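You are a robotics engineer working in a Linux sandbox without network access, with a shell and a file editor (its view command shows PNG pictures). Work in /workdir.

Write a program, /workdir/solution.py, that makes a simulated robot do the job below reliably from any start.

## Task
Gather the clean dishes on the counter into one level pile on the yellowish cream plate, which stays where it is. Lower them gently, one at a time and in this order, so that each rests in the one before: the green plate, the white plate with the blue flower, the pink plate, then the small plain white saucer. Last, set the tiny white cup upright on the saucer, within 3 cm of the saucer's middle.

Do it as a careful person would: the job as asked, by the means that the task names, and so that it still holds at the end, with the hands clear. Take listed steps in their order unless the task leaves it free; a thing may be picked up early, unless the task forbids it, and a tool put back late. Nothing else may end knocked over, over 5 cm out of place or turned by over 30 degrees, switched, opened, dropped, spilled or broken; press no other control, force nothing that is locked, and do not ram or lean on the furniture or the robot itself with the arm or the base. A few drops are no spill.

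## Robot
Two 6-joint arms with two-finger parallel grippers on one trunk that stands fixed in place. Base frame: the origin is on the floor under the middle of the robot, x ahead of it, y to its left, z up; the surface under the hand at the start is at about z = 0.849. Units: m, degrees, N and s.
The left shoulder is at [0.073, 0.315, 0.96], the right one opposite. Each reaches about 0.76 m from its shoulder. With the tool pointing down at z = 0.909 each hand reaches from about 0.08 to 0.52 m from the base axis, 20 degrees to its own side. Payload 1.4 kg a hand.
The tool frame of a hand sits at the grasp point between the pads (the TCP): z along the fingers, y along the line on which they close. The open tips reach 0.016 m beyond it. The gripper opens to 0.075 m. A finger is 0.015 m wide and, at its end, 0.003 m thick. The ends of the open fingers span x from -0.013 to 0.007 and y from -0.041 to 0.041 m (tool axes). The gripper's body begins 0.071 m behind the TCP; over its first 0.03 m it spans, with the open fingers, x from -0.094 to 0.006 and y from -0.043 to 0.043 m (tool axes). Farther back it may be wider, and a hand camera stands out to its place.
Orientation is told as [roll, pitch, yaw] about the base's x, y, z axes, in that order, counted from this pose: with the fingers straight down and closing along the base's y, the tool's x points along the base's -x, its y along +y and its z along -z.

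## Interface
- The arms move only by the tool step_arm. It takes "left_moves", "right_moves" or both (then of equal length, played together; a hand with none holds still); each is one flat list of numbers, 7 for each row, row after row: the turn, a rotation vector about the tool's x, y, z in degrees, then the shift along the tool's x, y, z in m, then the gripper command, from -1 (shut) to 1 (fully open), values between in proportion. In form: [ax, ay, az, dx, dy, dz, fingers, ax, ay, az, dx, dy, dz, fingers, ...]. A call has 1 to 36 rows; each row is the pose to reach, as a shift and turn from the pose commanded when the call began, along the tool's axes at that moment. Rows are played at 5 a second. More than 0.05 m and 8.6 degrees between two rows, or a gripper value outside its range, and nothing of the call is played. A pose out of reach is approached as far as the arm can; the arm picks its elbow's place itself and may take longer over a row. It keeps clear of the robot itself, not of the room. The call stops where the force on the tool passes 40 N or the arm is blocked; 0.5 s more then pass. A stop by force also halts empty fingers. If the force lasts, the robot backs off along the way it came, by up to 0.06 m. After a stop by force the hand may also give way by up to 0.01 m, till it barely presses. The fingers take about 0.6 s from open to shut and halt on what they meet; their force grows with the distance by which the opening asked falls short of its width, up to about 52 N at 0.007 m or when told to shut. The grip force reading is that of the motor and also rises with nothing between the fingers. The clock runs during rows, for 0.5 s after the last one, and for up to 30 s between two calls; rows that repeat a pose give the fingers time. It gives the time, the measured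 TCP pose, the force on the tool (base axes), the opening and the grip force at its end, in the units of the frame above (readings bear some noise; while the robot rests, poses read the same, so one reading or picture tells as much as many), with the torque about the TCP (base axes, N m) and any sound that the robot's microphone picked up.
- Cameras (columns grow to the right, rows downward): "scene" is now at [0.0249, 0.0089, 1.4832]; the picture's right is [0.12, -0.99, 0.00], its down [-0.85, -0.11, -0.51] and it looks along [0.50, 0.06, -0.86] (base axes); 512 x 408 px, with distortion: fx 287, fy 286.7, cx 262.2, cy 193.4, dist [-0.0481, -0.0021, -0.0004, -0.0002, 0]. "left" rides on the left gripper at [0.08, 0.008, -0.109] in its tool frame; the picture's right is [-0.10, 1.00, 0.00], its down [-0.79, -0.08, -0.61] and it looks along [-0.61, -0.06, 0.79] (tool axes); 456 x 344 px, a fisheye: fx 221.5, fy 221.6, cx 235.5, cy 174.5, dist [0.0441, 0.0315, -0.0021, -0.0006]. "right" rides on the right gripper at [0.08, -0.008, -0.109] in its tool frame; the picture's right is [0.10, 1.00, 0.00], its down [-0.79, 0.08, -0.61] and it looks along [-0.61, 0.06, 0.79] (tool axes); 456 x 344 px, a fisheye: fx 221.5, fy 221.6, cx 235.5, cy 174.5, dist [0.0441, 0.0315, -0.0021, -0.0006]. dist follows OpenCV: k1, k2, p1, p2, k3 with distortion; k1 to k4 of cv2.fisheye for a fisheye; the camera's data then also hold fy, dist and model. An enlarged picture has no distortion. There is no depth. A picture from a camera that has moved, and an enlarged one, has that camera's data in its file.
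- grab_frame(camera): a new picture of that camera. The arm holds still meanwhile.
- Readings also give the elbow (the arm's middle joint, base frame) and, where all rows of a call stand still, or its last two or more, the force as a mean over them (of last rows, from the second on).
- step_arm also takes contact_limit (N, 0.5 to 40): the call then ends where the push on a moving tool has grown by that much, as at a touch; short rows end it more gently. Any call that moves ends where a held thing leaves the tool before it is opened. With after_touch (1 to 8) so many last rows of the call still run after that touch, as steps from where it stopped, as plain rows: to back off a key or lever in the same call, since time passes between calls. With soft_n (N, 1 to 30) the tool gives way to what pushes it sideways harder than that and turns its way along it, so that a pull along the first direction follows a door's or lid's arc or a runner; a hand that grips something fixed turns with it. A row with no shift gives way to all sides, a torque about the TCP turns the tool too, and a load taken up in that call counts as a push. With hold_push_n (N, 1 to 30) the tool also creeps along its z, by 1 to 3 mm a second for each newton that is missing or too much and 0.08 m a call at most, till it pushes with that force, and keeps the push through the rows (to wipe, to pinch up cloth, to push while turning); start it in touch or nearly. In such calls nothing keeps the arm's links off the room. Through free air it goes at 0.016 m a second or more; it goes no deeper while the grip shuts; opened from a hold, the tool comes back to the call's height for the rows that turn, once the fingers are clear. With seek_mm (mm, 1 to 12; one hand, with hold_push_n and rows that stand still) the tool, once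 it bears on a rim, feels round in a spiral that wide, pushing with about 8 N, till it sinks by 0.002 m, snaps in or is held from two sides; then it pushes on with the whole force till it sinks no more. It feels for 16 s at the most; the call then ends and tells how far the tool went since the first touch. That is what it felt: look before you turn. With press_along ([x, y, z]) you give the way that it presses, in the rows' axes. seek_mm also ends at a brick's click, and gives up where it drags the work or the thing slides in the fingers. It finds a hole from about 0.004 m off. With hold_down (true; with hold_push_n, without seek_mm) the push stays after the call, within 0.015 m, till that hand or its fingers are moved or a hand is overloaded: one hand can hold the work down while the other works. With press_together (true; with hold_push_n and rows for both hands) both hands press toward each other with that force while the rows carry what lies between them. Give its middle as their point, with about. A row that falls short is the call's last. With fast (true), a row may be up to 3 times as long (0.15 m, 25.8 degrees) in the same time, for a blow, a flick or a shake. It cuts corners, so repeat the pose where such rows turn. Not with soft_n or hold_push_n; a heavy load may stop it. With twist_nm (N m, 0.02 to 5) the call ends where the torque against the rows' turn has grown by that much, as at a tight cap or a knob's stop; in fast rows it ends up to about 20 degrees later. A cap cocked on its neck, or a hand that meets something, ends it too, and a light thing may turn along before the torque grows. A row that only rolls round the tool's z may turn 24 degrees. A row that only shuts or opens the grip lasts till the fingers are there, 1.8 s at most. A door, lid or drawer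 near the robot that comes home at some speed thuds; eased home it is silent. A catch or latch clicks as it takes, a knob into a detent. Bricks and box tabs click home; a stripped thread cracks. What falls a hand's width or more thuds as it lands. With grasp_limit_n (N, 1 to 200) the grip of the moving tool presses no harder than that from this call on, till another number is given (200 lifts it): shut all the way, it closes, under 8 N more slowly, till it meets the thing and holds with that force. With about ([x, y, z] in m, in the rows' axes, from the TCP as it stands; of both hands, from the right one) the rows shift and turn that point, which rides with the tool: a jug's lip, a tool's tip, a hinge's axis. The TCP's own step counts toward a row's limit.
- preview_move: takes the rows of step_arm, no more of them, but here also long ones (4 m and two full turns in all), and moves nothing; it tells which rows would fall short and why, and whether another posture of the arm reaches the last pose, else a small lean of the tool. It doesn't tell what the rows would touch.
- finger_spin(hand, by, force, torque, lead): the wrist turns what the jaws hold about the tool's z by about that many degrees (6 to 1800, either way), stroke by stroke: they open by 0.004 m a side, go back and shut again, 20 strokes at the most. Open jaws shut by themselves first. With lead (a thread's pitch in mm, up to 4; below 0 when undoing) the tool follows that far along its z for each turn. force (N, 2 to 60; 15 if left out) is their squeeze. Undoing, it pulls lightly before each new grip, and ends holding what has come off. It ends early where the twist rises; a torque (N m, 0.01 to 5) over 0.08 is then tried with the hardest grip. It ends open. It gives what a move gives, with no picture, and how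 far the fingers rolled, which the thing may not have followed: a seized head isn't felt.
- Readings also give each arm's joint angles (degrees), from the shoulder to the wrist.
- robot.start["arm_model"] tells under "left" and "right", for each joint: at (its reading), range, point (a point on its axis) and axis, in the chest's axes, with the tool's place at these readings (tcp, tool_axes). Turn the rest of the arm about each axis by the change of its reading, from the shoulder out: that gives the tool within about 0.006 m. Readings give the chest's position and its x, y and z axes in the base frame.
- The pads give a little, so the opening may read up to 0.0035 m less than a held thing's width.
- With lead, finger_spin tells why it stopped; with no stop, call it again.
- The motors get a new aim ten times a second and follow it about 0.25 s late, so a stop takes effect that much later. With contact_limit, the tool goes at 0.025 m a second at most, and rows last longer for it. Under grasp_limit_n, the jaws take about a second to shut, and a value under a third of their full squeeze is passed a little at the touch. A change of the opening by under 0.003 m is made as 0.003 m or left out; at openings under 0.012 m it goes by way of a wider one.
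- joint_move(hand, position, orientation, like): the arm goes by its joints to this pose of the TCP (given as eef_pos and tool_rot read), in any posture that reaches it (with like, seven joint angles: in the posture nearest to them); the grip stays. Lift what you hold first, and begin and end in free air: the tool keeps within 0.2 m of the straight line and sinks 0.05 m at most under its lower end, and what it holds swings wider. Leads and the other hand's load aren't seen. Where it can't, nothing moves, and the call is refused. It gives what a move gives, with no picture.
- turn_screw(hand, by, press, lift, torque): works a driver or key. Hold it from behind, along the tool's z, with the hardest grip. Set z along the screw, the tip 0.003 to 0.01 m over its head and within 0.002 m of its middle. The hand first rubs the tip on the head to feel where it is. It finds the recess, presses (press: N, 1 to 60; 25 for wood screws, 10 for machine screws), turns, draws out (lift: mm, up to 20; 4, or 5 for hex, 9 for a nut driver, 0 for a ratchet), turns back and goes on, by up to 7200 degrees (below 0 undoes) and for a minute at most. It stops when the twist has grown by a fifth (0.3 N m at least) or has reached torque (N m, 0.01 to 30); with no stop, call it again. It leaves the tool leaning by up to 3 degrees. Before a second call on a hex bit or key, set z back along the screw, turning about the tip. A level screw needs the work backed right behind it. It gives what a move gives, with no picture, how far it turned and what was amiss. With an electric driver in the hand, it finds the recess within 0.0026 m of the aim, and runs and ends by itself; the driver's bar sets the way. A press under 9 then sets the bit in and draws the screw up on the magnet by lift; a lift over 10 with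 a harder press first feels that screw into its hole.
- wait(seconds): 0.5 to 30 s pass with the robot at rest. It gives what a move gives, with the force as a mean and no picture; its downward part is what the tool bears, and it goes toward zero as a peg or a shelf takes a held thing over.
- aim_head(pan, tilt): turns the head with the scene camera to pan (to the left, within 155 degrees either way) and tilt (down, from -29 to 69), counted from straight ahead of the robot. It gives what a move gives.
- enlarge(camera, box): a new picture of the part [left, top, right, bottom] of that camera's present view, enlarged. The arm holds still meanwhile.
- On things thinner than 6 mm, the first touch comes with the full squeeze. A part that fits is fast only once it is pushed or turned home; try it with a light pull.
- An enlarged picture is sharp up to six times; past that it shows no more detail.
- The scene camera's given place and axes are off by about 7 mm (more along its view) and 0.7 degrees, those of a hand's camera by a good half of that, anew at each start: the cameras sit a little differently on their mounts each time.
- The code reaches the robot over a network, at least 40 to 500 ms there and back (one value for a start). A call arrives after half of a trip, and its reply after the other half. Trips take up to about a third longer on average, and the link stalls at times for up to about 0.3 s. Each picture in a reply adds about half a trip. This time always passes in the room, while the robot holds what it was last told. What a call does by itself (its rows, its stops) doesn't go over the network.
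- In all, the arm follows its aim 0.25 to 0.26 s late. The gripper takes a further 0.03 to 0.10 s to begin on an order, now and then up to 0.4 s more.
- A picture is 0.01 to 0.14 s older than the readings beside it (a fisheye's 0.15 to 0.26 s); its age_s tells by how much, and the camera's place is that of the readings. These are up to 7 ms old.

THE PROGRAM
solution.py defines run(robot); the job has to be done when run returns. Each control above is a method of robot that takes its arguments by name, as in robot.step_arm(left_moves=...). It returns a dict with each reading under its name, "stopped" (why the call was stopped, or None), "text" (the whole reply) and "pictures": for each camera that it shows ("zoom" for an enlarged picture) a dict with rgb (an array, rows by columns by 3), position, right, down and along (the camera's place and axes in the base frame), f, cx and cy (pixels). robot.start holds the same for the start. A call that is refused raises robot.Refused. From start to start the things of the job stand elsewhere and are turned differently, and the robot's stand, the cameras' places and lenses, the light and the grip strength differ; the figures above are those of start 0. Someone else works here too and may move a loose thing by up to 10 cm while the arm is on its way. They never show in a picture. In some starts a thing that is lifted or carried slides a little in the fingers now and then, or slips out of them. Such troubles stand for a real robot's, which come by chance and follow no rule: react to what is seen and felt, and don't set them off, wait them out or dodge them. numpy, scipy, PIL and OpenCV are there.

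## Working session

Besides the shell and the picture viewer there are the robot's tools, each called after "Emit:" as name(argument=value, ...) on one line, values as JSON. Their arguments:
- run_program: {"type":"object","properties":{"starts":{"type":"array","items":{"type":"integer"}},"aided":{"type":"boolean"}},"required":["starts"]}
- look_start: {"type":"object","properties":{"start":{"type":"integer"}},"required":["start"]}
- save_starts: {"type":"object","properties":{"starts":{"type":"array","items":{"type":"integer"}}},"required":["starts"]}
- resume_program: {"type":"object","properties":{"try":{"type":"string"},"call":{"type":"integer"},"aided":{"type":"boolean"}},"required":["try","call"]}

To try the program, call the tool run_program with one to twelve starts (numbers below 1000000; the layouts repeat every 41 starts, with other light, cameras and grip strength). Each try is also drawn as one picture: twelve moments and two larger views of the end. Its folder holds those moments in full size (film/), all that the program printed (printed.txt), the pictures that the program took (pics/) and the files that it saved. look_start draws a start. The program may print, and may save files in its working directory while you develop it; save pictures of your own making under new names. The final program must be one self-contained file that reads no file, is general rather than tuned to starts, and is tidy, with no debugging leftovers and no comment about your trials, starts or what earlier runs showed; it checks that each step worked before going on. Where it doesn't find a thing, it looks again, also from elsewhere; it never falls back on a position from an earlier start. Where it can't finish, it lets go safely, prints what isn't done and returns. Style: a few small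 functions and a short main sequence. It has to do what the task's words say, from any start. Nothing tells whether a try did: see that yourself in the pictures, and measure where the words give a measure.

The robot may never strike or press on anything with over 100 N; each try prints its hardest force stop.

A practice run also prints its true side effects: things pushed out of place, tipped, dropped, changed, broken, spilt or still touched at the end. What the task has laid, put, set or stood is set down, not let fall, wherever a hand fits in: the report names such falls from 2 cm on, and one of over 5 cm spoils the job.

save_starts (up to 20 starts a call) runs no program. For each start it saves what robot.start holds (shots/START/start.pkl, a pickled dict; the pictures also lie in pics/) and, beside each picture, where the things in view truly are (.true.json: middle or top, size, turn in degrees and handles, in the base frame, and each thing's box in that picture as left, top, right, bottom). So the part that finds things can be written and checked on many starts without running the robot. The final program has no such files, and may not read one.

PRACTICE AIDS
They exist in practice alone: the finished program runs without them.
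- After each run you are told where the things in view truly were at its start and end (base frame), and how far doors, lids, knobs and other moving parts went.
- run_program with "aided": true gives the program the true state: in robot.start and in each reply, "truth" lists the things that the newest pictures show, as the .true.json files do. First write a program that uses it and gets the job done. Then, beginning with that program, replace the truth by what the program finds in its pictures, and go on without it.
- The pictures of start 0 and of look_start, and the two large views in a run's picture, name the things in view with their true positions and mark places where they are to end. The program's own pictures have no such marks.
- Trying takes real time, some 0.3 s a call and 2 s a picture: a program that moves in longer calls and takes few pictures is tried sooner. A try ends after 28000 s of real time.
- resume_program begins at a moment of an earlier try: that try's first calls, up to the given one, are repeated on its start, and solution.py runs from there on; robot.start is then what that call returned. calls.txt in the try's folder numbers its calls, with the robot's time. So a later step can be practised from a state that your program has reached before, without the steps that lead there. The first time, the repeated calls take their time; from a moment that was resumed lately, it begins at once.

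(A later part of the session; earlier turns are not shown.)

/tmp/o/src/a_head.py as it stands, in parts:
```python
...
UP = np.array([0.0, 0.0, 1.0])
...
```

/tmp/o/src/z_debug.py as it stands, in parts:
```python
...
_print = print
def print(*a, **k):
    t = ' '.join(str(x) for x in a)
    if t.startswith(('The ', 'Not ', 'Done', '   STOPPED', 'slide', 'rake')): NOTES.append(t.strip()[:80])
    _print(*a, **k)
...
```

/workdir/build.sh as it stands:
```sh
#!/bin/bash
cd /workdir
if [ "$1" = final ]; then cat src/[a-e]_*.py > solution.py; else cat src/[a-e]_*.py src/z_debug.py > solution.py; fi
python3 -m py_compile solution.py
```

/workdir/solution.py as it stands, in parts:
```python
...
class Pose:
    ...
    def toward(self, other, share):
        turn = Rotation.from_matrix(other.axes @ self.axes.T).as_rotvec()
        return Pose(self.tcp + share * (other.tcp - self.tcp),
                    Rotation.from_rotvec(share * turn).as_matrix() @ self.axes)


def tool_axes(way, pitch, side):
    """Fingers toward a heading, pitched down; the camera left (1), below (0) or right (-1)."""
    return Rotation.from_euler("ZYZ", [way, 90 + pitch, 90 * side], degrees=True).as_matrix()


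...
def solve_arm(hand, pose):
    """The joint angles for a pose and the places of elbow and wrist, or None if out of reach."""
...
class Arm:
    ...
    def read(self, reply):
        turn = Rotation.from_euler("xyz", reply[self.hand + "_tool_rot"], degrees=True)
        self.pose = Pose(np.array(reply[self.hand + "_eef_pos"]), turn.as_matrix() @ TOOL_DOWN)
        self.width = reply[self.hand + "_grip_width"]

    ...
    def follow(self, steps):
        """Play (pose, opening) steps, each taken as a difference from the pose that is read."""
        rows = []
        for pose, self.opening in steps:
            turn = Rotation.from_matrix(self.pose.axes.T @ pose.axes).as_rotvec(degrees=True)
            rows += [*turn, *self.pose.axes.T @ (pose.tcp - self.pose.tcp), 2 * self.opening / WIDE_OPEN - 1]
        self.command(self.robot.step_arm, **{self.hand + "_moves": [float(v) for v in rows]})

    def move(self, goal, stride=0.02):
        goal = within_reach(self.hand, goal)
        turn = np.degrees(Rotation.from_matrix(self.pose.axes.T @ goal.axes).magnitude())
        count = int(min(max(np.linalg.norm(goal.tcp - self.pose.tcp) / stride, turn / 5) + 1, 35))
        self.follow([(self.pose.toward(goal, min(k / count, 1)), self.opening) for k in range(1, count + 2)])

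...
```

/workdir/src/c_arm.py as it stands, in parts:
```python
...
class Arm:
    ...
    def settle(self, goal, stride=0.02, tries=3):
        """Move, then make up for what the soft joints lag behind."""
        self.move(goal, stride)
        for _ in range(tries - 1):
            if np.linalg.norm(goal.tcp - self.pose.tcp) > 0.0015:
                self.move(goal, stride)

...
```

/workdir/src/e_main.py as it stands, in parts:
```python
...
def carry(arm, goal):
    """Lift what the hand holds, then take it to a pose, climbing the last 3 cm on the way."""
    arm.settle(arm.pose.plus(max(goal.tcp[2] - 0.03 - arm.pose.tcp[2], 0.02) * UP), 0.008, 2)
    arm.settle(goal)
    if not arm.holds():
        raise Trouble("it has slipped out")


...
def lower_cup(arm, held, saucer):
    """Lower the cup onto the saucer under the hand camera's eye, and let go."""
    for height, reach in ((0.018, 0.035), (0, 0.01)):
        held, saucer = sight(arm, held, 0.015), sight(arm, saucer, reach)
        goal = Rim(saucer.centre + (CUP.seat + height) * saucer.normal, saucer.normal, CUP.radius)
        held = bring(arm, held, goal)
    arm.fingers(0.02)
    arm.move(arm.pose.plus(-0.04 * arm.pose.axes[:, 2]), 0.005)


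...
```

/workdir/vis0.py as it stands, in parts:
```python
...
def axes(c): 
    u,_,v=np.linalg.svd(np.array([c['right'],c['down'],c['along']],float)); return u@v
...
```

```bash
cd /workdir; cat > src/x_lift.py <<'EOF'

PEEK = False
def run(robot):
    a = Arm(robot, 'left'); a.opening = 0
    def cup():
        r = robot.grab_frame(camera='scene'); T = r.get('truth')
        return [np.array(t['centre']) for t in T if t['name'][:3] == 'cus'][0]
    start = a.pose
    off = start.axes.T @ (cup() - start.tcp)
    goal = Pose(np.array([.4585, .1552, .9641]), tool_axes(-15, 57, -1))
    def dev(): return np.round((cup() - a.pose.tcp - a.pose.axes @ off) * 1000).astype(int).tolist()
    for parts, n in [(12, 2), (12, 3), (12, 4), (12, 5), (12, 6), (24, 8), (24, 12), (24, 16), (12, 8)]:
        a.follow([(start.toward(goal, k / parts), 0) for k in range(1, n + 1)])
        _print(parts, n, (a.pose.tcp * 1000).round(), ((a.pose.tcp - start.toward(goal, n / parts).tcp) * 1000).round(), [dev() for _ in range(5)])
        robot.wait(seconds=1)
        a.move(start, 0.008)
        _print('     back', (a.pose.tcp * 1000).round(), solve_arm('left', a.pose)[0][2].round(1), [dev() for _ in range(3)])
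        a.move(start, 0.008)
EOF
cat src/[a-e]_*.py src/z_debug.py src/x_lift.py > solution.py
```

```text
(no output)
```

Emit:
resume_program(try="025_start229", call=254, aided=true)

```text
start 229: the program ran to its end; ended at 310 s after 109 calls; force stops 0; side effects: custard cup is still touched; picture: runs/029_start229/film.png
truly, at the start (base frame, m): melamine plate middle [0.497, 0.509, 0.861], turned -162.0 degrees; melamine plate middle [0.476, 0.15, 0.861], turned -78.0 degrees; melamine plate middle [0.485, -0.089, 0.861], turned 178.0 degrees; melamine plate middle [0.425, -0.415, 0.861], turned 101.0 degrees; lime saucer middle [0.763, 0.319, 0.861], turned 44.0 degrees; custard cup middle [0.691, 0.019, 0.861], turned 176.0 degrees; hot water pot switch middle [0.605, -0.542, 0.879], turned to -10.0 degrees (shut -10.0, open 10.0)
truly, at the end (base frame, m): melamine plate middle [0.475, 0.148, 0.866], turned 150.0 degrees; melamine plate middle [0.477, 0.15, 0.861], turned -78.0 degrees; melamine plate middle [0.477, 0.149, 0.872], turned 166.0 degrees; melamine plate middle [0.477, 0.148, 0.877], turned 134.0 degrees; lime saucer middle [0.474, 0.152, 0.882], turned 28.0 degrees; custard cup middle [0.677, 0.028, 0.945], turned 177.0 degrees; water jug middle [0.461, -0.764, 0.934], turned 140.0 degrees; hot water pot switch middle [0.605, -0.542, 0.879], turned to -10.0 degrees (shut -10.0, open 10.0)
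truly, parts that move: hot water pot switch turns from -10 (shut) to 10 (open) degrees: -10 at the start, -10 to -10 on the way, -10 at the end
12 2 [630.  56. 947.] [ 3. -1.  4.] [[-18, 7, -33], [-19, 7, -34], [-17, 6, -29], [-13, 5, -21], [-11, 4, -17]]
     back [657.  43. 933.] 29.1 [[15, -3, 31], [11, -1, 21], [9, 0, 14]]
12 3 [611.  64. 952.] [ 1. -4.  8.] [[-23, 8, -42], [-21, 8, -37], [-18, 7, -31], [-15, 6, -25], [-12, 4, -18]]
     back [659.  42. 930.] 26.8 [[16, -3, 40], [15, -3, 35], [12, -2, 28]]
12 4 [595.  73. 955.] [ 2. -4.  8.] [[-27, 10, -53], [-28, 11, -51], [-24, 9, -44], [-19, 7, -37], [-15, 5, -30]]
     back [654.  42. 924.] 27.0 [[19, -5, 46], [19, -5, 42], [17, -4, 35]]
12 5 [579.  82. 953.] [ 3. -5.  4.] [[-27, 11, -55], [-27, 11, -53], [-23, 10, -47], [-18, 8, -39], [-14, 6, -32]]
     back [656.  43. 926.] 28.1 [[16, -3, 39], [14, -2, 30], [12, -1, 23]]
12 6 [559.  92. 944.] [-1. -5. -7.] [[-20, 8, -39], [-16, 7, -33], [-11, 5, -25], [-7, 4, -19], [-3, 2, -13]]
     back [660.  42. 939.] 24.0 [[17, -4, 41], [16, -4, 41], [17, -4, 50]]
24 8 [587.  75. 927.] [ -6.  -2. -20.] [[-2, 1, -13], [1, 0, -8], [3, -1, -4], [3, -1, -4], [3, -1, -3]]
     back [662.  41. 939.] 25.5 [[15, -3, 42], [15, -3, 38], [14, -3, 33]]
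24 12 [560.  92. 941.] [  0.  -4. -10.] [[6, -1, 1], [6, -1, 1], [6, -1, 1], [6, -1, 1], [6, -1, 1]]
     back [661.  42. 949.] 30.3 [[7, 0, 15], [3, 1, 4], [1, 2, -3]]
24 16 [525. 112. 946.] [ -0.  -4. -10.] [[6, -1, 1], [6, -1, 1], [6, -1, 1], [6, -1, 1], [6, -1, 1]]
     back [658.  43. 939.] 30.3 [[13, -2, 32], [12, -2, 26], [9, -1, 18]]
12 8 [526. 113. 952.] [ 0. -3. -3.] [[-15, 6, -31], [-14, 5, -29], [-8, 3, -20], [-2, 1, -10], [2, 0, -3]]
     back [660.  42. 936.] 26.6 [[15, -4, 43], [15, -4, 38], [12, -3, 26]]
```

```bash
cd /workdir
python3 - <<'EOF'
s=open('src/x_lift.py').read()
i=s.index("    for parts, n in")
s=s[:i]+"""    for first, n in [(4, 0), (8, 0), (12, 0), (12, 4), (12, 8)]:
        a.follow([(start.toward(goal, k / 48), 0) for k in range(1, first + 1)])
        if n:
            mid = a.pose
            a.follow([(mid.toward(goal, k / 15), 0) for k in range(1, n + 1)])
        _print(first, n, (a.pose.tcp * 1000).round(), [dev() for _ in range(3)])
        robot.wait(seconds=1)
        a.move(start, 0.008)
        a.move(start, 0.008)
        robot.wait(seconds=1)
"""
open('src/x_lift.py','w').write(s)
EOF
cat src/[a-e]_*.py src/z_debug.py src/x_lift.py > solution.py
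```

```text
(no output)
```

Emit:
resume_program(try="025_start229", call=254, aided=true)

```text
start 229: the program ran to its end; ended at 278 s after 43 calls; force stops 0; side effects: custard cup is still touched; picture: runs/030_start229/film.png
truly, at the start (base frame, m): melamine plate middle [0.497, 0.509, 0.861], turned -162.0 degrees; melamine plate middle [0.476, 0.15, 0.861], turned -78.0 degrees; melamine plate middle [0.485, -0.089, 0.861], turned 178.0 degrees; melamine plate middle [0.425, -0.415, 0.861], turned 101.0 degrees; lime saucer middle [0.763, 0.319, 0.861], turned 44.0 degrees; custard cup middle [0.691, 0.019, 0.861], turned 176.0 degrees; hot water pot switch middle [0.605, -0.542, 0.879], turned to -10.0 degrees (shut -10.0, open 10.0)
truly, at the end (base frame, m): melamine plate middle [0.475, 0.148, 0.866], turned 150.0 degrees; melamine plate middle [0.477, 0.15, 0.861], turned -78.0 degrees; melamine plate middle [0.477, 0.149, 0.872], turned 166.0 degrees; melamine plate middle [0.479, 0.147, 0.877], turned 134.0 degrees; lime saucer middle [0.482, 0.147, 0.882], turned 29.0 degrees; custard cup middle [0.675, 0.029, 0.941], turned 177.0 degrees; water jug middle [0.461, -0.764, 0.934], turned 140.0 degrees; hot water pot switch middle [0.605, -0.542, 0.879], turned to -10.0 degrees (shut -10.0, open 10.0)
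truly, parts that move: hot water pot switch turns from -10 (shut) to 10 (open) degrees: -10 at the start, -10 to -10 on the way, -10 at the end
4 0 [644.  47. 933.] [[-9, 3, -25], [-6, 2, -19], [-2, 1, -11]]
8 0 [625.  56. 929.] [[5, -2, 2], [5, -2, 2], [5, -2, 2]]
12 0 [607.  64. 933.] [[5, -1, 1], [5, -1, 1], [5, -1, 1]]
12 4 [570.  87. 948.] [[5, -2, 2], [5, -2, 2], [5, -2, 1]]
12 8 [531. 113. 955.] [[7, 0, 2], [7, 0, 2], [7, 0, 2]]
```

```bash
cd /workdir; cp -r src old/src_v7; python3 - <<'EOF'
s=open('src/e_main.py').read()
s=s.replace("""0.02) * UP), 0.008, 2)
    arm.settle(goal)
""","""0.02) * UP), 0.008, 2)
    # Slowly at first: a stretched arm that folds quickly dips lower than it reads.
    arm.move(arm.pose.toward(goal, 0.25), 0.005)
    arm.settle(goal, 0.012)
""")
s=s.replace("((0.018, 0.035), (0, 0.01))","((0.018, 0.05), (0, 0.01))")
open('src/e_main.py','w').write(s)
EOF
./build.sh; diff old/src_v7/e_main.py src/e_main.py; python3 -c "
print([287+k for k in (24,28,31,30,2,8,16,17,27,6,20,0)])"
```

```text
45c45,47
<     arm.settle(goal)
---
>     # Slowly at first: a stretched arm that folds quickly dips lower than it reads.
>     arm.move(arm.pose.toward(goal, 0.25), 0.005)
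>     arm.settle(goal, 0.012)
70c72
<     for height, reach in ((0.018, 0.035), (0, 0.01)):
---
>     for height, reach in ((0.018, 0.05), (0, 0.01)):
[311, 315, 318, 317, 289, 295, 303, 304, 314, 293, 307, 287]
```

Emit:
run_program(starts=[311,315,318,317,289,295,303,304,314,293,307,287])

```text
start 311: the program ran to its end; ended at 322 s after 262 calls; force stops 0; side effects: none; picture: runs/031_start311/film.png
truly, at the start (base frame, m): melamine plate middle [0.497, 0.509, 0.861], turned -162.0 degrees; melamine plate middle [0.476, 0.15, 0.861], turned -78.0 degrees; melamine plate middle [0.485, -0.089, 0.861], turned 178.0 degrees; melamine plate middle [0.425, -0.415, 0.861], turned 101.0 degrees; lime saucer middle [0.763, 0.319, 0.861], turned 44.0 degrees; custard cup middle [0.691, 0.019, 0.861], turned 176.0 degrees; hot water pot switch middle [0.605, -0.542, 0.879], turned to -10.0 degrees (shut -10.0, open 10.0)
truly, at the end (base frame, m): melamine plate middle [0.478, 0.148, 0.866], turned 153.0 degrees; melamine plate middle [0.478, 0.149, 0.861], turned -78.0 degrees; melamine plate middle [0.475, 0.146, 0.872], turned -142.0 degrees; melamine plate middle [0.473, 0.147, 0.877], turned 142.0 degrees; lime saucer middle [0.474, 0.15, 0.882], turned 21.0 degrees; custard cup middle [0.47, 0.145, 0.885], turned -178.0 degrees; water jug middle [0.461, -0.764, 0.934], turned 140.0 degrees; hot water pot switch middle [0.605, -0.542, 0.879], turned to -10.0 degrees (shut -10.0, open 10.0)
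truly, parts that move: hot water pot switch turns from -10 (shut) to 10 (open) degrees: -10 at the start, -10 to -10 on the way, -10 at the end; hot water pot lid turns from 0 (shut) to 80 (open) degrees: -0 at the start, -0 to -0 on the way, -0 at the end; hot water pump plate slides from 0 (shut) to 22 (open) mm: -0 at the start, -0 to -0 on the way, -0 at the end
                                                                                                                                                                                                                                                                                                                                                                                                                                                                                                                                                                                                                                                                                                                                                                                                                                                                                                                                                                                                                                                                                                                                                                                                                                                                                                                                                                                                                                                                                                                                                                                                                                                                                                                                                                                                                                                                                                                                                                                                                                                                                                              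                                                                                                                                                                                                                                                                                                                                                                                                                
SUMMARY Done: the dishes are piled and the cup stands on the saucer.

start 315: the program ran to its end; ended at 306 s after 262 calls; force stops 0; side effects: none; picture: runs/031_start315/film.png
truly, at the start (base frame, m): melamine plate middle [0.477, 0.373, 0.861], turned 12.0 degrees; melamine plate middle [0.404, 0.043, 0.861], turned -170.0 degrees; melamine plate middle [0.41, -0.193, 0.861], turned 87.0 degrees; melamine plate middle [0.433, -0.43, 0.861], turned -90.0 degrees; lime saucer middle [0.725, 0.175, 0.861], turned 63.0 degrees; custard cup middle [0.655, -0.122, 0.861], turned -112.0 degrees; drainer cover middle [0.589, 0.828, 1.071], turned to -0.0 degrees (shut 0.0, open 112.0)
truly, at the end (base frame, m): melamine plate middle [0.405, 0.043, 0.866], turned -34.0 degrees; melamine plate middle [0.404, 0.043, 0.861], turned -170.0 degrees; melamine plate middle [0.403, 0.045, 0.871], turned 141.0 degrees; melamine plate middle [0.401, 0.043, 0.876], turned -47.0 degrees; lime saucer middle [0.404, 0.04, 0.881], turned 29.0 degrees; custard cup middle [0.405, 0.042, 0.884], turned -98.0 degrees; hot water pot switch middle [0.605, -0.642, 0.879], turned to -10.0 degrees (shut -10.0, open 10.0); water jug middle [0.461, -0.864, 0.934], turned 140.0 degrees; drainer cover middle [0.589, 0.828, 1.071], turned to -0.0 degrees (shut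 0.0, open 112.0); hot water pot middle [0.68, -0.66, 0.974], turned -90.0 degrees
truly, parts that move: drainer cover turns from 0 (shut) to 112 (open) degrees: -0 at the start, -0 to -0 on the way, -0 at the end; hot water pot switch turns from -10 (shut) to 10 (open) degrees: -10 at the start, -10 to -10 on the way, -10 at the end; hot water pot lid turns from 0 (shut) to 80 (open) degrees: -0 at the start, -0 to -0 on the way, -0 at the end; hot water pump plate slides from 0 (shut) to 22 (open) mm: -0 at the start, -0 to -0 on the way, -0 at the end
                                                                                                                                                                                                                                                                                                                                                                                                                                                                                                                                                                                                                                                                                                                                                                                                                                                                                                                                                                                                                                                                                                                                                                                                                                                                                                                                                                                                                                                                                                                                                                                                                                                                                                                                                                                                                                                                                                             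                                                                                                                                                                                                                                                                                                                                                                                                                                                                                                                                                                                                                 
SUMMARY Done: the dishes are piled and the cup stands on the saucer.

start 318: the program ran to its end; ended at 295 s after 261 calls; force stops 0; side effects: none; picture: runs/031_start318/film.png
truly, at the start (base frame, m): melamine plate middle [0.395, 0.496, 0.861], turned -97.0 degrees; melamine plate middle [0.392, 0.151, 0.861], turned 76.0 degrees; melamine plate middle [0.46, -0.1, 0.861], turned 0.0 degrees; melamine plate middle [0.469, -0.315, 0.861], turned 94.0 degrees; lime saucer middle [0.655, 0.378, 0.861], turned 9.0 degrees; custard cup middle [0.742, 0.166, 0.861], turned 5.0 degrees; hot water pot switch middle [0.605, -0.542, 0.879], turned to -10.0 degrees (shut -10.0, open 10.0)
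truly, at the end (base frame, m): melamine plate middle [0.391, 0.152, 0.866], turned -142.0 degrees; melamine plate middle [0.392, 0.151, 0.861], turned 75.0 degrees; melamine plate middle [0.391, 0.151, 0.871], turned 47.0 degrees; melamine plate middle [0.39, 0.153, 0.876], turned 117.0 degrees; lime saucer middle [0.391, 0.155, 0.881], turned -55.0 degrees; custard cup middle [0.385, 0.15, 0.884], turned 2.0 degrees; water jug middle [0.461, -0.764, 0.934], turned 140.0 degrees; hot water pot switch middle [0.605, -0.542, 0.879], turned to -10.0 degrees (shut -10.0, open 10.0); hot water pot middle [0.68, -0.56, 0.974], turned -90.0 degrees
truly, parts that move: hot water pot switch turns from -10 (shut) to 10 (open) degrees: -10 at the start, -10 to -10 on the way, -10 at the end; hot water pot lid turns from 0 (shut) to 80 (open) degrees: -0 at the start, -0 to -0 on the way, -0 at the end; hot water pump plate slides from 0 (shut) to 22 (open) mm: -0 at the start, -0 to -0 on the way, -0 at the end
                                                                                                                                                                                                                                                                                                                                                                                                                                                                                                                                                                                                                                                                                                                                                                                                                                                                                                                                                                                                                                                                                                                                                                                                                                                                                                                                                                                                                                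                                                                                                                                                                                                                                                                                                                                                                                                                                                                                                                                                                                                                                                                                                                                                                                                                                                                                                                                                                                                                                                                                              
SUMMARY Done: the dishes are piled and the cup stands on the saucer.

start 317: the program ran to its end; ended at 278 s after 257 calls; force stops 0; side effects: none; picture: runs/031_start317/film.png
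truly, at the start (base frame, m): melamine plate middle [0.543, 0.371, 0.861], turned 87.0 degrees; melamine plate middle [0.515, 0.143, 0.861], turned -172.0 degrees; melamine plate middle [0.512, -0.109, 0.861], turned 2.0 degrees; melamine plate middle [0.521, -0.344, 0.861], turned 91.0 degrees; lime saucer middle [0.838, 0.251, 0.861], turned 158.0 degrees; custard cup middle [0.674, -0.003, 0.861], turned -158.0 degrees; hot water pot switch middle [0.705, -0.542, 0.879], turned to -10.0 degrees (shut -10.0, open 10.0)
truly, at the end (base frame, m): melamine plate middle [0.513, 0.143, 0.866], turned 75.0 degrees; melamine plate middle [0.515, 0.143, 0.861], turned -172.0 degrees; melamine plate middle [0.511, 0.145, 0.871], turned 21.0 degrees; melamine plate middle [0.511, 0.146, 0.877], turned 125.0 degrees; lime saucer middle [0.511, 0.145, 0.881], turned 145.0 degrees; custard cup middle [0.508, 0.145, 0.885], turned -153.0 degrees; water jug middle [0.561, -0.764, 0.934], turned 140.0 degrees
truly, parts that move: hot water pot switch turns from -10 (shut) to 10 (open) degrees: -10 at the start, -10 to -10 on the way, -10 at the end; narrow cupboard door turns from 0 (shut) to 105 (open) degrees: 0 at the start, 0 to 0 on the way, 0 at the end
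                                                                                                                                                                                                                                                                                                                                                                                                                                                                                                                                                                                                                                                                                                                                                                                                                                                                                                                                                                                                                                                                                                                                                                                                                                                                                                                                                                                                                                                                                                                                                                                                                                                                                                                                                                                                                                                                                                                                                                                                                                                                                                                                                                                                                                                                                                                                                                                                                                                                                                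                              
SUMMARY Done: the dishes are piled and the cup stands on the saucer.

start 289: the program ran to its end; ended at 371 s after 279 calls; force stops 0; side effects: none; picture: runs/031_start289/film.png
truly, at the start (base frame, m): melamine plate middle [0.458, 0.503, 0.861], turned 29.0 degrees; melamine plate middle [0.489, 0.208, 0.861], turned -5.0 degrees; melamine plate middle [0.484, -0.05, 0.861], turned 18.0 degrees; melamine plate middle [0.529, -0.296, 0.861], turned 177.0 degrees; lime saucer middle [0.694, 0.43, 0.861], turned -1.0 degrees; custard cup middle [0.792, 0.035, 0.861], turned -67.0 degrees; hot water pot switch middle [0.655, -0.492, 0.879], turned to -10.0 degrees (shut -10.0, open 10.0); hot water pot middle [0.73, -0.51, 0.974], turned -90.0 degrees; water jug middle [0.511, -0.714, 0.934], turned 140.0 degrees
truly, at the end (base frame, m): melamine plate middle [0.488, 0.21, 0.866], turned -6.0 degrees; melamine plate middle [0.488, 0.208, 0.861], turned -5.0 degrees; melamine plate middle [0.487, 0.21, 0.871], turned 17.0 degrees; melamine plate middle [0.489, 0.209, 0.876], turned -157.0 degrees; lime saucer middle [0.492, 0.209, 0.881], turned -19.0 degrees; custard cup middle [0.494, 0.208, 0.885], turned -46.0 degrees; water jug middle [0.511, -0.714, 0.934], turned 140.0 degrees; hot water pot switch middle [0.655, -0.492, 0.879], turned to -10.0 degrees (shut -10.0, open 10.0); mango piece middle [0.494, -0.884, 0.865], turned -90.0 degrees
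truly, parts that move: hot water pot switch turns from -10 (shut) to 10 (open) degrees: -10 at the start, -10 to -10 on the way, -10 at the end; hot water pot lid turns from 0 (shut) to 80 (open) degrees: -0 at the start, -0 to -0 on the way, -0 at the end; hot water pump plate slides from 0 (shut) to 22 (open) mm: -0 at the start, -0 to -0 on the way, -0 at the end; narrow cupboard door turns from 0 (shut) to 105 (open) degrees: 0 at the start, 0 to 0 on the way, 0 at the end
                                                                                                                                                                                                                                                                                                                                                                                                                                                                                                                                                                                                                                                                                                                                                                                                                                                                                                                                                                                                                                                                                                                                                                                                                                                                                                                                                                                                                                                                                                                                                                                                                                                                                                                                                                                                                                                                                                                                                                                             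                                                                                                                                                                                                                                                                                                                                                                                                                                                                                                     
SUMMARY rake   [call 195, t 249] || Done: the dishes are piled and the cup stands on the saucer.

start 295: the program ran to its end; ended at 284 s after 284 calls; force stops 0; side effects: none; picture: runs/031_start295/film.png
truly, at the start (base frame, m): melamine plate middle [0.524, 0.39, 0.861], turned 110.0 degrees; melamine plate middle [0.448, 0.137, 0.861], turned -94.0 degrees; melamine plate middle [0.51, -0.1, 0.861], turned 0.0 degrees; melamine plate middle [0.561, -0.317, 0.861], turned -178.0 degrees; lime saucer middle [0.758, 0.168, 0.861], turned -23.0 degrees; custard cup middle [0.8, -0.06, 0.861], turned 2.0 degrees; hot water pot switch middle [0.655, -0.542, 0.879], turned to -10.0 degrees (shut -10.0, open 10.0); hot water pot middle [0.73, -0.56, 0.974], turned -90.0 degrees
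truly, at the end (base frame, m): melamine plate middle [0.443, 0.137, 0.866], turned 73.0 degrees; melamine plate middle [0.448, 0.137, 0.861], turned -94.0 degrees; melamine plate middle [0.446, 0.137, 0.871], turned 6.0 degrees; melamine plate middle [0.448, 0.139, 0.877], turned -139.0 degrees; lime saucer middle [0.452, 0.14, 0.882], turned -38.0 degrees; custard cup middle [0.453, 0.14, 0.885], turned -11.0 degrees; water jug middle [0.511, -0.764, 0.934], turned 140.0 degrees; hot water pot switch middle [0.655, -0.542, 0.879], turned to -10.0 degrees (shut -10.0, open 10.0)
truly, parts that move: hot water pot switch turns from -10 (shut) to 10 (open) degrees: -10 at the start, -10 to -10 on the way, -10 at the end; hot water pot lid turns from 0 (shut) to 80 (open) degrees: -0 at the start, -0 to -0 on the way, -0 at the end; hot water pump plate slides from 0 (shut) to 22 (open) mm: -0 at the start, -0 to -0 on the way, -0 at the end
                                                                                                                                                                                                                                                                                                                                                                                                                                                                                                                                                                                                                                                                                                                                                                                                                                                                                                                                                                                                                                                                                                                                                                                                                                                                                                                                                                                                                                                                                                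                                                                                                                                                                                                                                                                                                                                                                                                                                                                                                                                                                                                                                                                                                                                                                                                                                                                                                                                                                                                  
SUMMARY rake   [call 199, t 185] || Done: the dishes are piled and the cup stands on the saucer.

start 303: the program ran to its end; ended at 278 s after 280 calls; force stops 0; side effects: none; picture: runs/031_start303/film.png
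truly, at the start (base frame, m): melamine plate middle [0.52, 0.458, 0.861], turned -177.0 degrees; melamine plate middle [0.486, 0.183, 0.861], turned -176.0 degrees; melamine plate middle [0.458, -0.097, 0.861], turned -70.0 degrees; melamine plate middle [0.44, -0.339, 0.861], turned 91.0 degrees; lime saucer middle [0.769, 0.244, 0.861], turned 155.0 degrees; custard cup middle [0.795, 0.054, 0.861], turned 41.0 degrees; hot water pot switch middle [0.655, -0.492, 0.879], turned to -10.0 degrees (shut -10.0, open 10.0)
truly, at the end (base frame, m): melamine plate middle [0.484, 0.184, 0.866], turned 148.0 degrees; melamine plate middle [0.486, 0.183, 0.861], turned -176.0 degrees; melamine plate middle [0.483, 0.183, 0.871], turned -69.0 degrees; melamine plate middle [0.482, 0.182, 0.876], turned 107.0 degrees; lime saucer middle [0.486, 0.18, 0.881], turned 160.0 degrees; custard cup middle [0.488, 0.184, 0.884], turned 39.0 degrees; water jug middle [0.511, -0.714, 0.934], turned 140.0 degrees; hot water pot switch middle [0.655, -0.492, 0.879], turned to -10.0 degrees (shut -10.0, open 10.0); mango piece middle [0.494, -0.884, 0.865], turned -90.0 degrees
truly, parts that move: hot water pot switch turns from -10 (shut) to 10 (open) degrees: -10 at the start, -10 to -10 on the way, -10 at the end; pot cupboard left door turns from 0 (shut) to 105 (open) degrees: 0 at the start, 0 to 0 on the way, 0 at the end
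                                                                                                                                                                                                                                                                                                                                                                                                                                                                                                                                                                                                                                                                                                                                                                                                                                                                                                                                                                                                                                                                                                                                                                                                                                                                                                                                                                                                                                                                                                                                                                                                                                                                                                                                                                                                                                                                                                                                                                                                                                                                                                                                                                                                                                                                                                                                                                                                                                                                                                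  
SUMMARY rake   [call 195, t 184] || Done: the dishes are piled and the cup stands on the saucer.

start 304: the program ran to its end; ended at 319 s after 303 calls; force stops 0; side effects: none; picture: runs/031_start304/film.png
truly, at the start (base frame, m): melamine plate middle [0.617, 0.413, 0.861], turned -17.0 degrees; melamine plate middle [0.458, 0.094, 0.861], turned -95.0 degrees; melamine plate middle [0.527, -0.139, 0.861], turned -93.0 degrees; melamine plate middle [0.45, -0.434, 0.861], turned 10.0 degrees; lime saucer middle [0.736, 0.162, 0.861], turned -75.0 degrees; custard cup middle [0.793, -0.047, 0.861], turned -156.0 degrees; hot water pot switch middle [0.655, -0.592, 0.879], turned to -10.0 degrees (shut -10.0, open 10.0)
truly, at the end (base frame, m): melamine plate middle [0.457, 0.092, 0.866], turned -45.0 degrees; melamine plate middle [0.458, 0.094, 0.861], turned -95.0 degrees; melamine plate middle [0.459, 0.093, 0.871], turned -76.0 degrees; melamine plate middle [0.461, 0.092, 0.877], turned 59.0 degrees; lime saucer middle [0.464, 0.092, 0.882], turned -87.0 degrees; custard cup middle [0.466, 0.093, 0.885], turned -136.0 degrees; water jug middle [0.511, -0.814, 0.934], turned 140.0 degrees; hot water pot switch middle [0.655, -0.592, 0.879], turned to -10.0 degrees (shut -10.0, open 10.0)
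truly, parts that move: hot water pot switch turns from -10 (shut) to 10 (open) degrees: -10 at the start, -10 to -10 on the way, -10 at the end
                                                                                                                                                                                                                                                                                                                                                                                                                                                                                                                                                                                                                                                                                                                                                                                                                                                                                                                                                                                                                                                                                                                                                                                                                                                                                                                                                                                                                                                                                                                                                                                                                                                                                                                                                                                                                                                                                                                                                                                                                                                                                                                                                                                                                                                                                                                                               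                                                                                                         
SUMMARY The saucer: a dish is not where it was || rake   [call 219, t 218] || Done: the dishes are piled and the cup stands on the saucer.

start 314: the program ran to its end; ended at 403 s after 285 calls; force stops 0; side effects: none; picture: runs/031_start314/film.png
truly, at the start (base frame, m): melamine plate middle [0.562, 0.446, 0.861], turned 163.0 degrees; melamine plate middle [0.491, 0.145, 0.861], turned -103.0 degrees; melamine plate middle [0.456, -0.111, 0.861], turned 4.0 degrees; melamine plate middle [0.473, -0.445, 0.861], turned 175.0 degrees; lime saucer middle [0.713, 0.169, 0.861], turned -170.0 degrees; custard cup middle [0.799, -0.053, 0.861], turned 9.0 degrees; hot water pot switch middle [0.655, -0.592, 0.879], turned to -10.0 degrees (shut -10.0, open 10.0)
truly, at the end (base frame, m): melamine plate middle [0.49, 0.145, 0.866], turned 130.0 degrees; melamine plate middle [0.492, 0.145, 0.861], turned -103.0 degrees; melamine plate middle [0.491, 0.145, 0.871], turned 26.0 degrees; melamine plate middle [0.49, 0.148, 0.876], turned -150.0 degrees; lime saucer middle [0.49, 0.148, 0.881], turned 175.0 degrees; custard cup middle [0.491, 0.15, 0.885], turned -3.0 degrees; water jug middle [0.511, -0.814, 0.934], turned 140.0 degrees; hot water pot switch middle [0.655, -0.592, 0.879], turned to -10.0 degrees (shut -10.0, open 10.0)
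truly, parts that move: hot water pot switch turns from -10 (shut) to 10 (open) degrees: -10 at the start, -10 to -10 on the way, -10 at the end; hot water pot lid turns from 0 (shut) to 80 (open) degrees: -0 at the start, -0 to -0 on the way, -0 at the end
                                                                                                                                                                                                                                                                                                                                                                                                                                                                                                                                                                                                                                                                                                                                                                                                                                                                                                                                                                                                                                                                                                                                                                                                                                                                                                                                                                                                                                                                                                                                                                                                                                                                                                                                                                                                                                                                                                                                                                                                                                                                                                                                                                                                                              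                                                                                                                                                                                                                                                                    
SUMMARY rake   [call 199, t 269] || Done: the dishes are piled and the cup stands on the saucer.

start 293: the program ran to its end; ended at 280 s after 280 calls; force stops 0; side effects: none; picture: runs/031_start293/film.png
truly, at the start (base frame, m): melamine plate middle [0.458, 0.414, 0.861], turned 135.0 degrees; melamine plate middle [0.491, 0.144, 0.861], turned 96.0 degrees; melamine plate middle [0.545, -0.129, 0.861], turned 149.0 degrees; melamine plate middle [0.467, -0.448, 0.861], turned 85.0 degrees; lime saucer middle [0.757, 0.292, 0.861], turned 165.0 degrees; custard cup middle [0.732, -0.115, 0.861], turned 73.0 degrees; hot water pot switch middle [0.655, -0.592, 0.879], turned to -10.0 degrees (shut -10.0, open 10.0)
truly, at the end (base frame, m): melamine plate middle [0.489, 0.142, 0.866], turned 110.0 degrees; melamine plate middle [0.491, 0.144, 0.861], turned 96.0 degrees; melamine plate middle [0.49, 0.141, 0.872], turned 165.0 degrees; melamine plate middle [0.49, 0.141, 0.877], turned 128.0 degrees; lime saucer middle [0.492, 0.142, 0.882], turned 153.0 degrees; custard cup middle [0.487, 0.144, 0.885], turned 67.0 degrees; water jug middle [0.511, -0.814, 0.934], turned 140.0 degrees; hot water pot switch middle [0.655, -0.592, 0.879], turned to -10.0 degrees (shut -10.0, open 10.0)
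truly, parts that move: hot water pot switch turns from -10 (shut) to 10 (open) degrees: -10 at the start, -10 to -10 on the way, -10 at the end
                                                                                                                                                                                                                                                                                                                                                                                                                                                                                                                                                                                                                                                                                                                                                                                                                                                                                                                                                                                                                                                                                                                                                                                                                                                                                                                                                                                                                                                                                                                                                                                                                                                                                                                                                                                                                                                                                                                                                                                                                                                                                                                                                                                                                                                                                                                                               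                                                                                                                                        
SUMMARY The cup: a dish is not where it was || Done: the dishes are piled and the cup stands on the saucer.

start 307: the program ran to its end; ended at 310 s after 281 calls; force stops 0; side effects: none; picture: runs/031_start307/film.png
truly, at the start (base frame, m): melamine plate middle [0.457, 0.526, 0.861], turned 108.0 degrees; melamine plate middle [0.482, 0.22, 0.861], turned 174.0 degrees; melamine plate middle [0.516, -0.017, 0.861], turned 7.0 degrees; melamine plate middle [0.46, -0.283, 0.861], turned 19.0 degrees; lime saucer middle [0.711, 0.423, 0.861], turned -96.0 degrees; custard cup middle [0.757, 0.203, 0.861], turned -178.0 degrees; hot water pot switch middle [0.655, -0.492, 0.879], turned to -10.0 degrees (shut -10.0, open 10.0)
truly, at the end (base frame, m): melamine plate middle [0.481, 0.222, 0.866], turned 53.0 degrees; melamine plate middle [0.481, 0.222, 0.861], turned 174.0 degrees; melamine plate middle [0.479, 0.222, 0.871], turned -13.0 degrees; melamine plate middle [0.477, 0.219, 0.877], turned 34.0 degrees; lime saucer middle [0.48, 0.219, 0.882], turned -113.0 degrees; custard cup middle [0.481, 0.218, 0.885], turned -161.0 degrees; water jug middle [0.511, -0.714, 0.934], turned 140.0 degrees; hot water pot switch middle [0.655, -0.492, 0.879], turned to -10.0 degrees (shut -10.0, open 10.0); mango piece middle [0.494, -0.884, 0.865], turned -90.0 degrees
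truly, parts that move: hot water pot switch turns from -10 (shut) to 10 (open) degrees: -10 at the start, -10 to -10 on the way, -10 at the end; pot cupboard left door turns from 0 (shut) to 105 (open) degrees: 0 at the start, 0 to 0 on the way, 0 at the end
                                                                                                                                                                                                                                                                                                                                                                                                                                                                                                                                                                                                                                                                                                                                                                                                                                                                                                                                                                                                                                                                                                                                                                                                                                                                                                                                                                                                                                                                                                                                                                                                                                                                                                                                                                                                                                                                                                                                                                                                                                                                                                                                                                                                                            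                                                                                                                                                                                                                                                           
SUMMARY The cup: a dish is not where it was || Done: the dishes are piled and the cup stands on the saucer.

start 287: the program ran to its end; ended at 309 s after 259 calls; force stops 0; side effects: none; picture: runs/031_start287/film.png
truly, at the start (base frame, m): melamine plate middle [0.425, 0.537, 0.861], turned 153.0 degrees; melamine plate middle [0.432, 0.204, 0.861], turned 114.0 degrees; melamine plate middle [0.499, -0.057, 0.861], turned -173.0 degrees; melamine plate middle [0.478, -0.288, 0.861], turned 1.0 degrees; lime saucer middle [0.68, 0.337, 0.861], turned 51.0 degrees; custard cup middle [0.675, 0.131, 0.861], turned -172.0 degrees; hot water pot switch middle [0.605, -0.492, 0.879], turned to -10.0 degrees (shut -10.0, open 10.0)
truly, at the end (base frame, m): melamine plate middle [0.43, 0.204, 0.866], turned 110.0 degrees; melamine plate middle [0.432, 0.204, 0.861], turned 114.0 degrees; melamine plate middle [0.431, 0.206, 0.871], turned -135.0 degrees; melamine plate middle [0.429, 0.207, 0.876], turned 11.0 degrees; lime saucer middle [0.432, 0.209, 0.881], turned 1.0 degrees; custard cup middle [0.434, 0.21, 0.884], turned 180.0 degrees; water jug middle [0.461, -0.714, 0.934], turned 140.0 degrees; hot water pot switch middle [0.605, -0.492, 0.879], turned to -10.0 degrees (shut -10.0, open 10.0); mango piece middle [0.444, -0.884, 0.865], turned -90.0 degrees; mango piece middle [0.476, -0.884, 0.865], turned -76.0 degrees; mango dish middle [0.46, -0.9, 0.862], turned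 -90.0 degrees; hot water pot middle [0.68, -0.51, 0.974], turned -90.0 degrees; mango piece middle [0.444, -0.916, 0.865], turned -83.0 degrees; hot water pot lid middle [0.709, -0.51, 1.115], turned to -0.0 degrees (shut 0.0, open 80.0)
truly, parts that move: hot water pot switch turns from -10 (shut) to 10 (open) degrees: -10 at the start, -10 to -10 on the way, -10 at the end; hot water pot lid turns from 0 (shut) to 80 (open) degrees: -0 at the start, -0 to -0 on the way, -0 at the end
                                                                                                                                                                                                                                                                                                                                                                                                                                                                                                                                                                                                                                                                                                                                                                                                                                                                                                                                                                                                                                                                                                                                                                                                                                                                                                                                                                                                                                                                                                                                                                                                                                                                                                                                                                                                                                                                                                                                                                               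                                                                                                                                                                                                                                                                                                                                                                                                                                                                                                                                               
SUMMARY Done: the dishes are piled and the cup stands on the saucer.
```

```bash
cd /workdir; for s in 304 293 307; do echo == $s; grep -n -B9 -A9 "not where it was" runs/031_start$s/printed.txt | grep -v SUMMARY | grep -v '^[0-9]*-\s*$' | head -19 | cut -c1-150; done
```

```text
== 304
135-    SHIFT [-272.9  -66.9    0. ]
136-plan saucer  [call 179, t 168]
137-    ('left', Pinch(way=-15, pitch=33, side=-1), Pinch(way=-30, pitch=30, side=-1))
138-pick saucer  [call 180, t 168]
139-      left at [618.6 181.6 944.8] err [2.4 1.3 5.3] pitch 32.6 w 0.0300 F [2. 0. 2.]
140-   #57 find r72 H at [733.8 157.4 884.5] n [-3.  -1.3] d [-8.7 11.  10.7] seen 0.97 x1  T: 
141-      left at [621.3 184.1 904.5] err [-0.5 -2.5  0.9] pitch 30.8 w 0.0300 F [-0. -0.  2.]
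142-   #58 find r72 H NONE near [734. 157. 884.] best 0.24 x1  T: 
143-back_off   [call 188, t 179]
144:The saucer: a dish is not where it was
145-   #59 find r24 S at [794.  -63.1 877.2] n [0.5 0. ] d [-0.1 -0.   0.1] seen 0.99 x1 dt 0.012  T: 
146-shortfall saucer pink plate  [call 194, t 186]
147-   #60 find r72 S at [765.8 206.2 874.7] n [0.2 0.2] d [23.3 59.7  1. ] seen 0.92 x7 dt 0.024  T: 
148-   #61 find r97 S at [469.1  79.3 883.8] n [-3.  -0.1] d [-0.6 -0.2  0.4] seen 0.82 x1 dt 0.012  T: 
149-    SHIFT [-296.7 -126.9    0. ]
150-plan saucer  [call 198, t 186]
151-    ('left', Pinch(way=-20, pitch=33, side=1), Pinch(way=-30, pitch=30, side=1))
152-pick saucer  [call 199, t 186]
153-      left at [644.  252.2 945.7] err [1.1 1.3 5.1] pitch 33.0 w 0.0300 F [1. 0. 3.]
== 293
171-    SHIFT [-243.6  255.5    0. ]
172-plan cup  [call 220, t 208]
173-    ('right', Pinch(way=20, pitch=48, side=-1), Pinch(way=50, pitch=57, side=-1))
174-pick cup  [call 221, t 208]
175-      right at [ 651.5 -141.   937.7] err [-1.   0.2  4.3] pitch 48.4 w 0.0257 F [-2.  1.  1.]
176-   #69 find r24 H at [ 733.2 -117.9  868.4] n [ 0.4 -2.7] d [ 7.6 -3.3 -3.2] seen 0.95 x1  T: 
177-      right at [ 677.7 -139.9  899. ] err [-2.2 -0.7 -5.5] pitch 48.2 w 0.0257 F [-6. -1.  0.]
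178-   #70 find r24 H NONE near [ 733. -118.  868.] best 0.19 x9  T: 
179-back_off   [call 229, t 219]
180:The cup: a dish is not where it was
181-shortfall cup saucer  [call 233, t 228]
182-   #71 find r24 S NONE near [ 726. -115.  872.] best 0.16 x121 dt 0.217  T: 
183-   #72 find r24 S at [737.2 -40.8 873.2] n [0.3 0. ] d [ 2.2 -1.8  1.2] seen 0.93 x1 dt 0.015  T: 
184-   #73 find r72 S at [482.1 140.9 892.5] n [0.4 0.8] d [ 0.1  0.  -0. ] seen 0.93 x1 dt 0.009  T: 
185-    SHIFT [-255.1  181.6    0. ]
186-plan cup  [call 238, t 228]
187-    ('right', Pinch(way=20, pitch=36, side=1), Pinch(way=40, pitch=57, side=1))
188-pick cup  [call 239, t 228]
189-      right at [663.6 -68.5 940.4] err [ 0.9 -0.6  4.9] pitch 36.0 w 0.0257 F [ 2. -1.  2.]
== 307
171-    SHIFT [-274.4   12.5    0. ]
172-plan cup  [call 222, t 235]
173-    ('left', Pinch(way=-5, pitch=42, side=-1), Pinch(way=-5, pitch=57, side=-1))
174-pick cup  [call 223, t 235]
175-      left at [684.1 221.3 946. ] err [ 1.8 -0.3  7.1] pitch 41.8 w 0.0256 F [0. 0. 2.]
176-   #69 find r24 H at [761.4 204.1 863. ] n [2.9 2.1] d [  0.9 -10.6 -13.8] seen 0.95 x5  T: 
177-      left at [702.  211.7 894. ] err [-0.1  0.9 -5.2] pitch 45.0 w 0.0256 F [-5.  0. -0.]
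178-   #70 find r24 H NONE near [761. 204. 863.] best 0.17 x9  T: 
179-back_off   [call 231, t 248]
180:The cup: a dish is not where it was
181-shortfall cup saucer  [call 235, t 256]
182-   #71 find r24 S NONE near [760. 215. 877.] best 0.20 x121 dt 0.217  T: 
183-   #72 find r24 S at [684.9 246.9 865.8] n [ 0.3 -1.4] d [ 0.9 -2.1 -6.2] seen 0.78 x1 dt 0.015  T: 
184-   #73 find r72 S at [485.9 227.2 893.5] n [1.7 0.9] d [-0.2 -0.1  0.2] seen 1.00 x1 dt 0.013  T: 
185-    SHIFT [-199.   -19.6    0. ]
186-plan cup  [call 240, t 256]
187-    ('left', Pinch(way=-20, pitch=55, side=-1), Pinch(way=-5, pitch=57, side=-1))
188-pick cup  [call 241, t 256]
189-      left at [614.7 273.4 933.2] err [2.2 0.2 5.5] pitch 55.3 w 0.0256 F [0. 0. 2.]
```

```bash
cd /workdir; cp -r src old/src_v8; ./build.sh final; wc -l solution.py; python3 -m pyflakes solution.py 2>/dev/null || python3 - <<'EOF'
import ast,re
src=open('/workdir/solution.py').read(); t=ast.parse(src)
names=[n.name for n in ast.walk(t) if isinstance(n,(ast.FunctionDef,ast.ClassDef))]
names+=[a.asname or a.name for n in t.body if isinstance(n,(ast.Import,ast.ImportFrom)) for a in n.names]
names+=[x.id for n in t.body if isinstance(n,ast.Assign) for tt in n.targets for x in ast.walk(tt) if isinstance(x,ast.Name)]
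print('used once only:',[n for n in names if len(re.findall(r'\b'+n+r'\b',src))<2])
print('longest functions:',sorted([(n.end_lineno-n.lineno+1,n.name) for n in ast.walk(t) if isinstance(n,ast.FunctionDef)])[-5:])
print('longest line',max(map(len,src.split('\n'))))
EOF
grep -n -i -E "truth|open\(|pickle|debug|trial|start [0-9]|print\(" solution.py; grep -n "#" solution.py | cut -c1-140
```

```text
885 solution.py
used once only: ['run']
longest functions: [(19, 'slide'), (21, 'pick'), (21, 'rake'), (22, 'stack'), (29, 'transfer')]
longest line 119
863:            print(f"The {dish.name}: {trouble}")
881:            print("The dishes are piled, but not where the cream plate stood at first.")
883:            print("Done: the dishes are piled and the cup stands on the saucer.")
885:        print(f"Not piled: {', '.join(NAMES[piled:])} ({trouble}).")
23:    radius: float   # of the rim, inside its coloured line
24:    height: float   # of the rim over the foot
25:    wall: float     # slope of the wall, degrees
26:    bite: float     # how far the fingertips go down the wall
27:    opening: float  # of the fingers on the way in
28:    pitches: tuple  # of the fingers under the horizontal when picking, best first
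29:    glide: float    # steepest slope of their way in, degrees
30:    lowest: float   # height of the lower fingertip over the foot at its end
31:    lean: float     # of the dish away from the hand when it is let go, degrees
32:    seat: float     # height of its rim over the rim below at that moment
108:# ---------------------------------------------------------------- seeing
204:        # A flat view fits as well to the rim's mirror image, which would be seen from below.
348:# ---------------------------------------------------------------- moving
500:# ---------------------------------------------------------------- planning
551:# The lower fingertip's way out from under a rim: back and up in mm, added pitch, opening in mm.
560:    # A hand that reads steeper than it lies is higher than it reads, and swings forward as it steepens.
570:# Points on the half-open hand's outside, from sections (z, least x, greatest x, half width) in the tool frame.
655:# ---------------------------------------------------------------- the job
678:    # Short moves that all lead forward: a joint that turns back sticks for a while.
698:    # Slowly at first: a stretched arm that folds quickly dips lower than it reads.
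830:        # The plate below is hidden. A plate that lies off its middle leans toward it.
```

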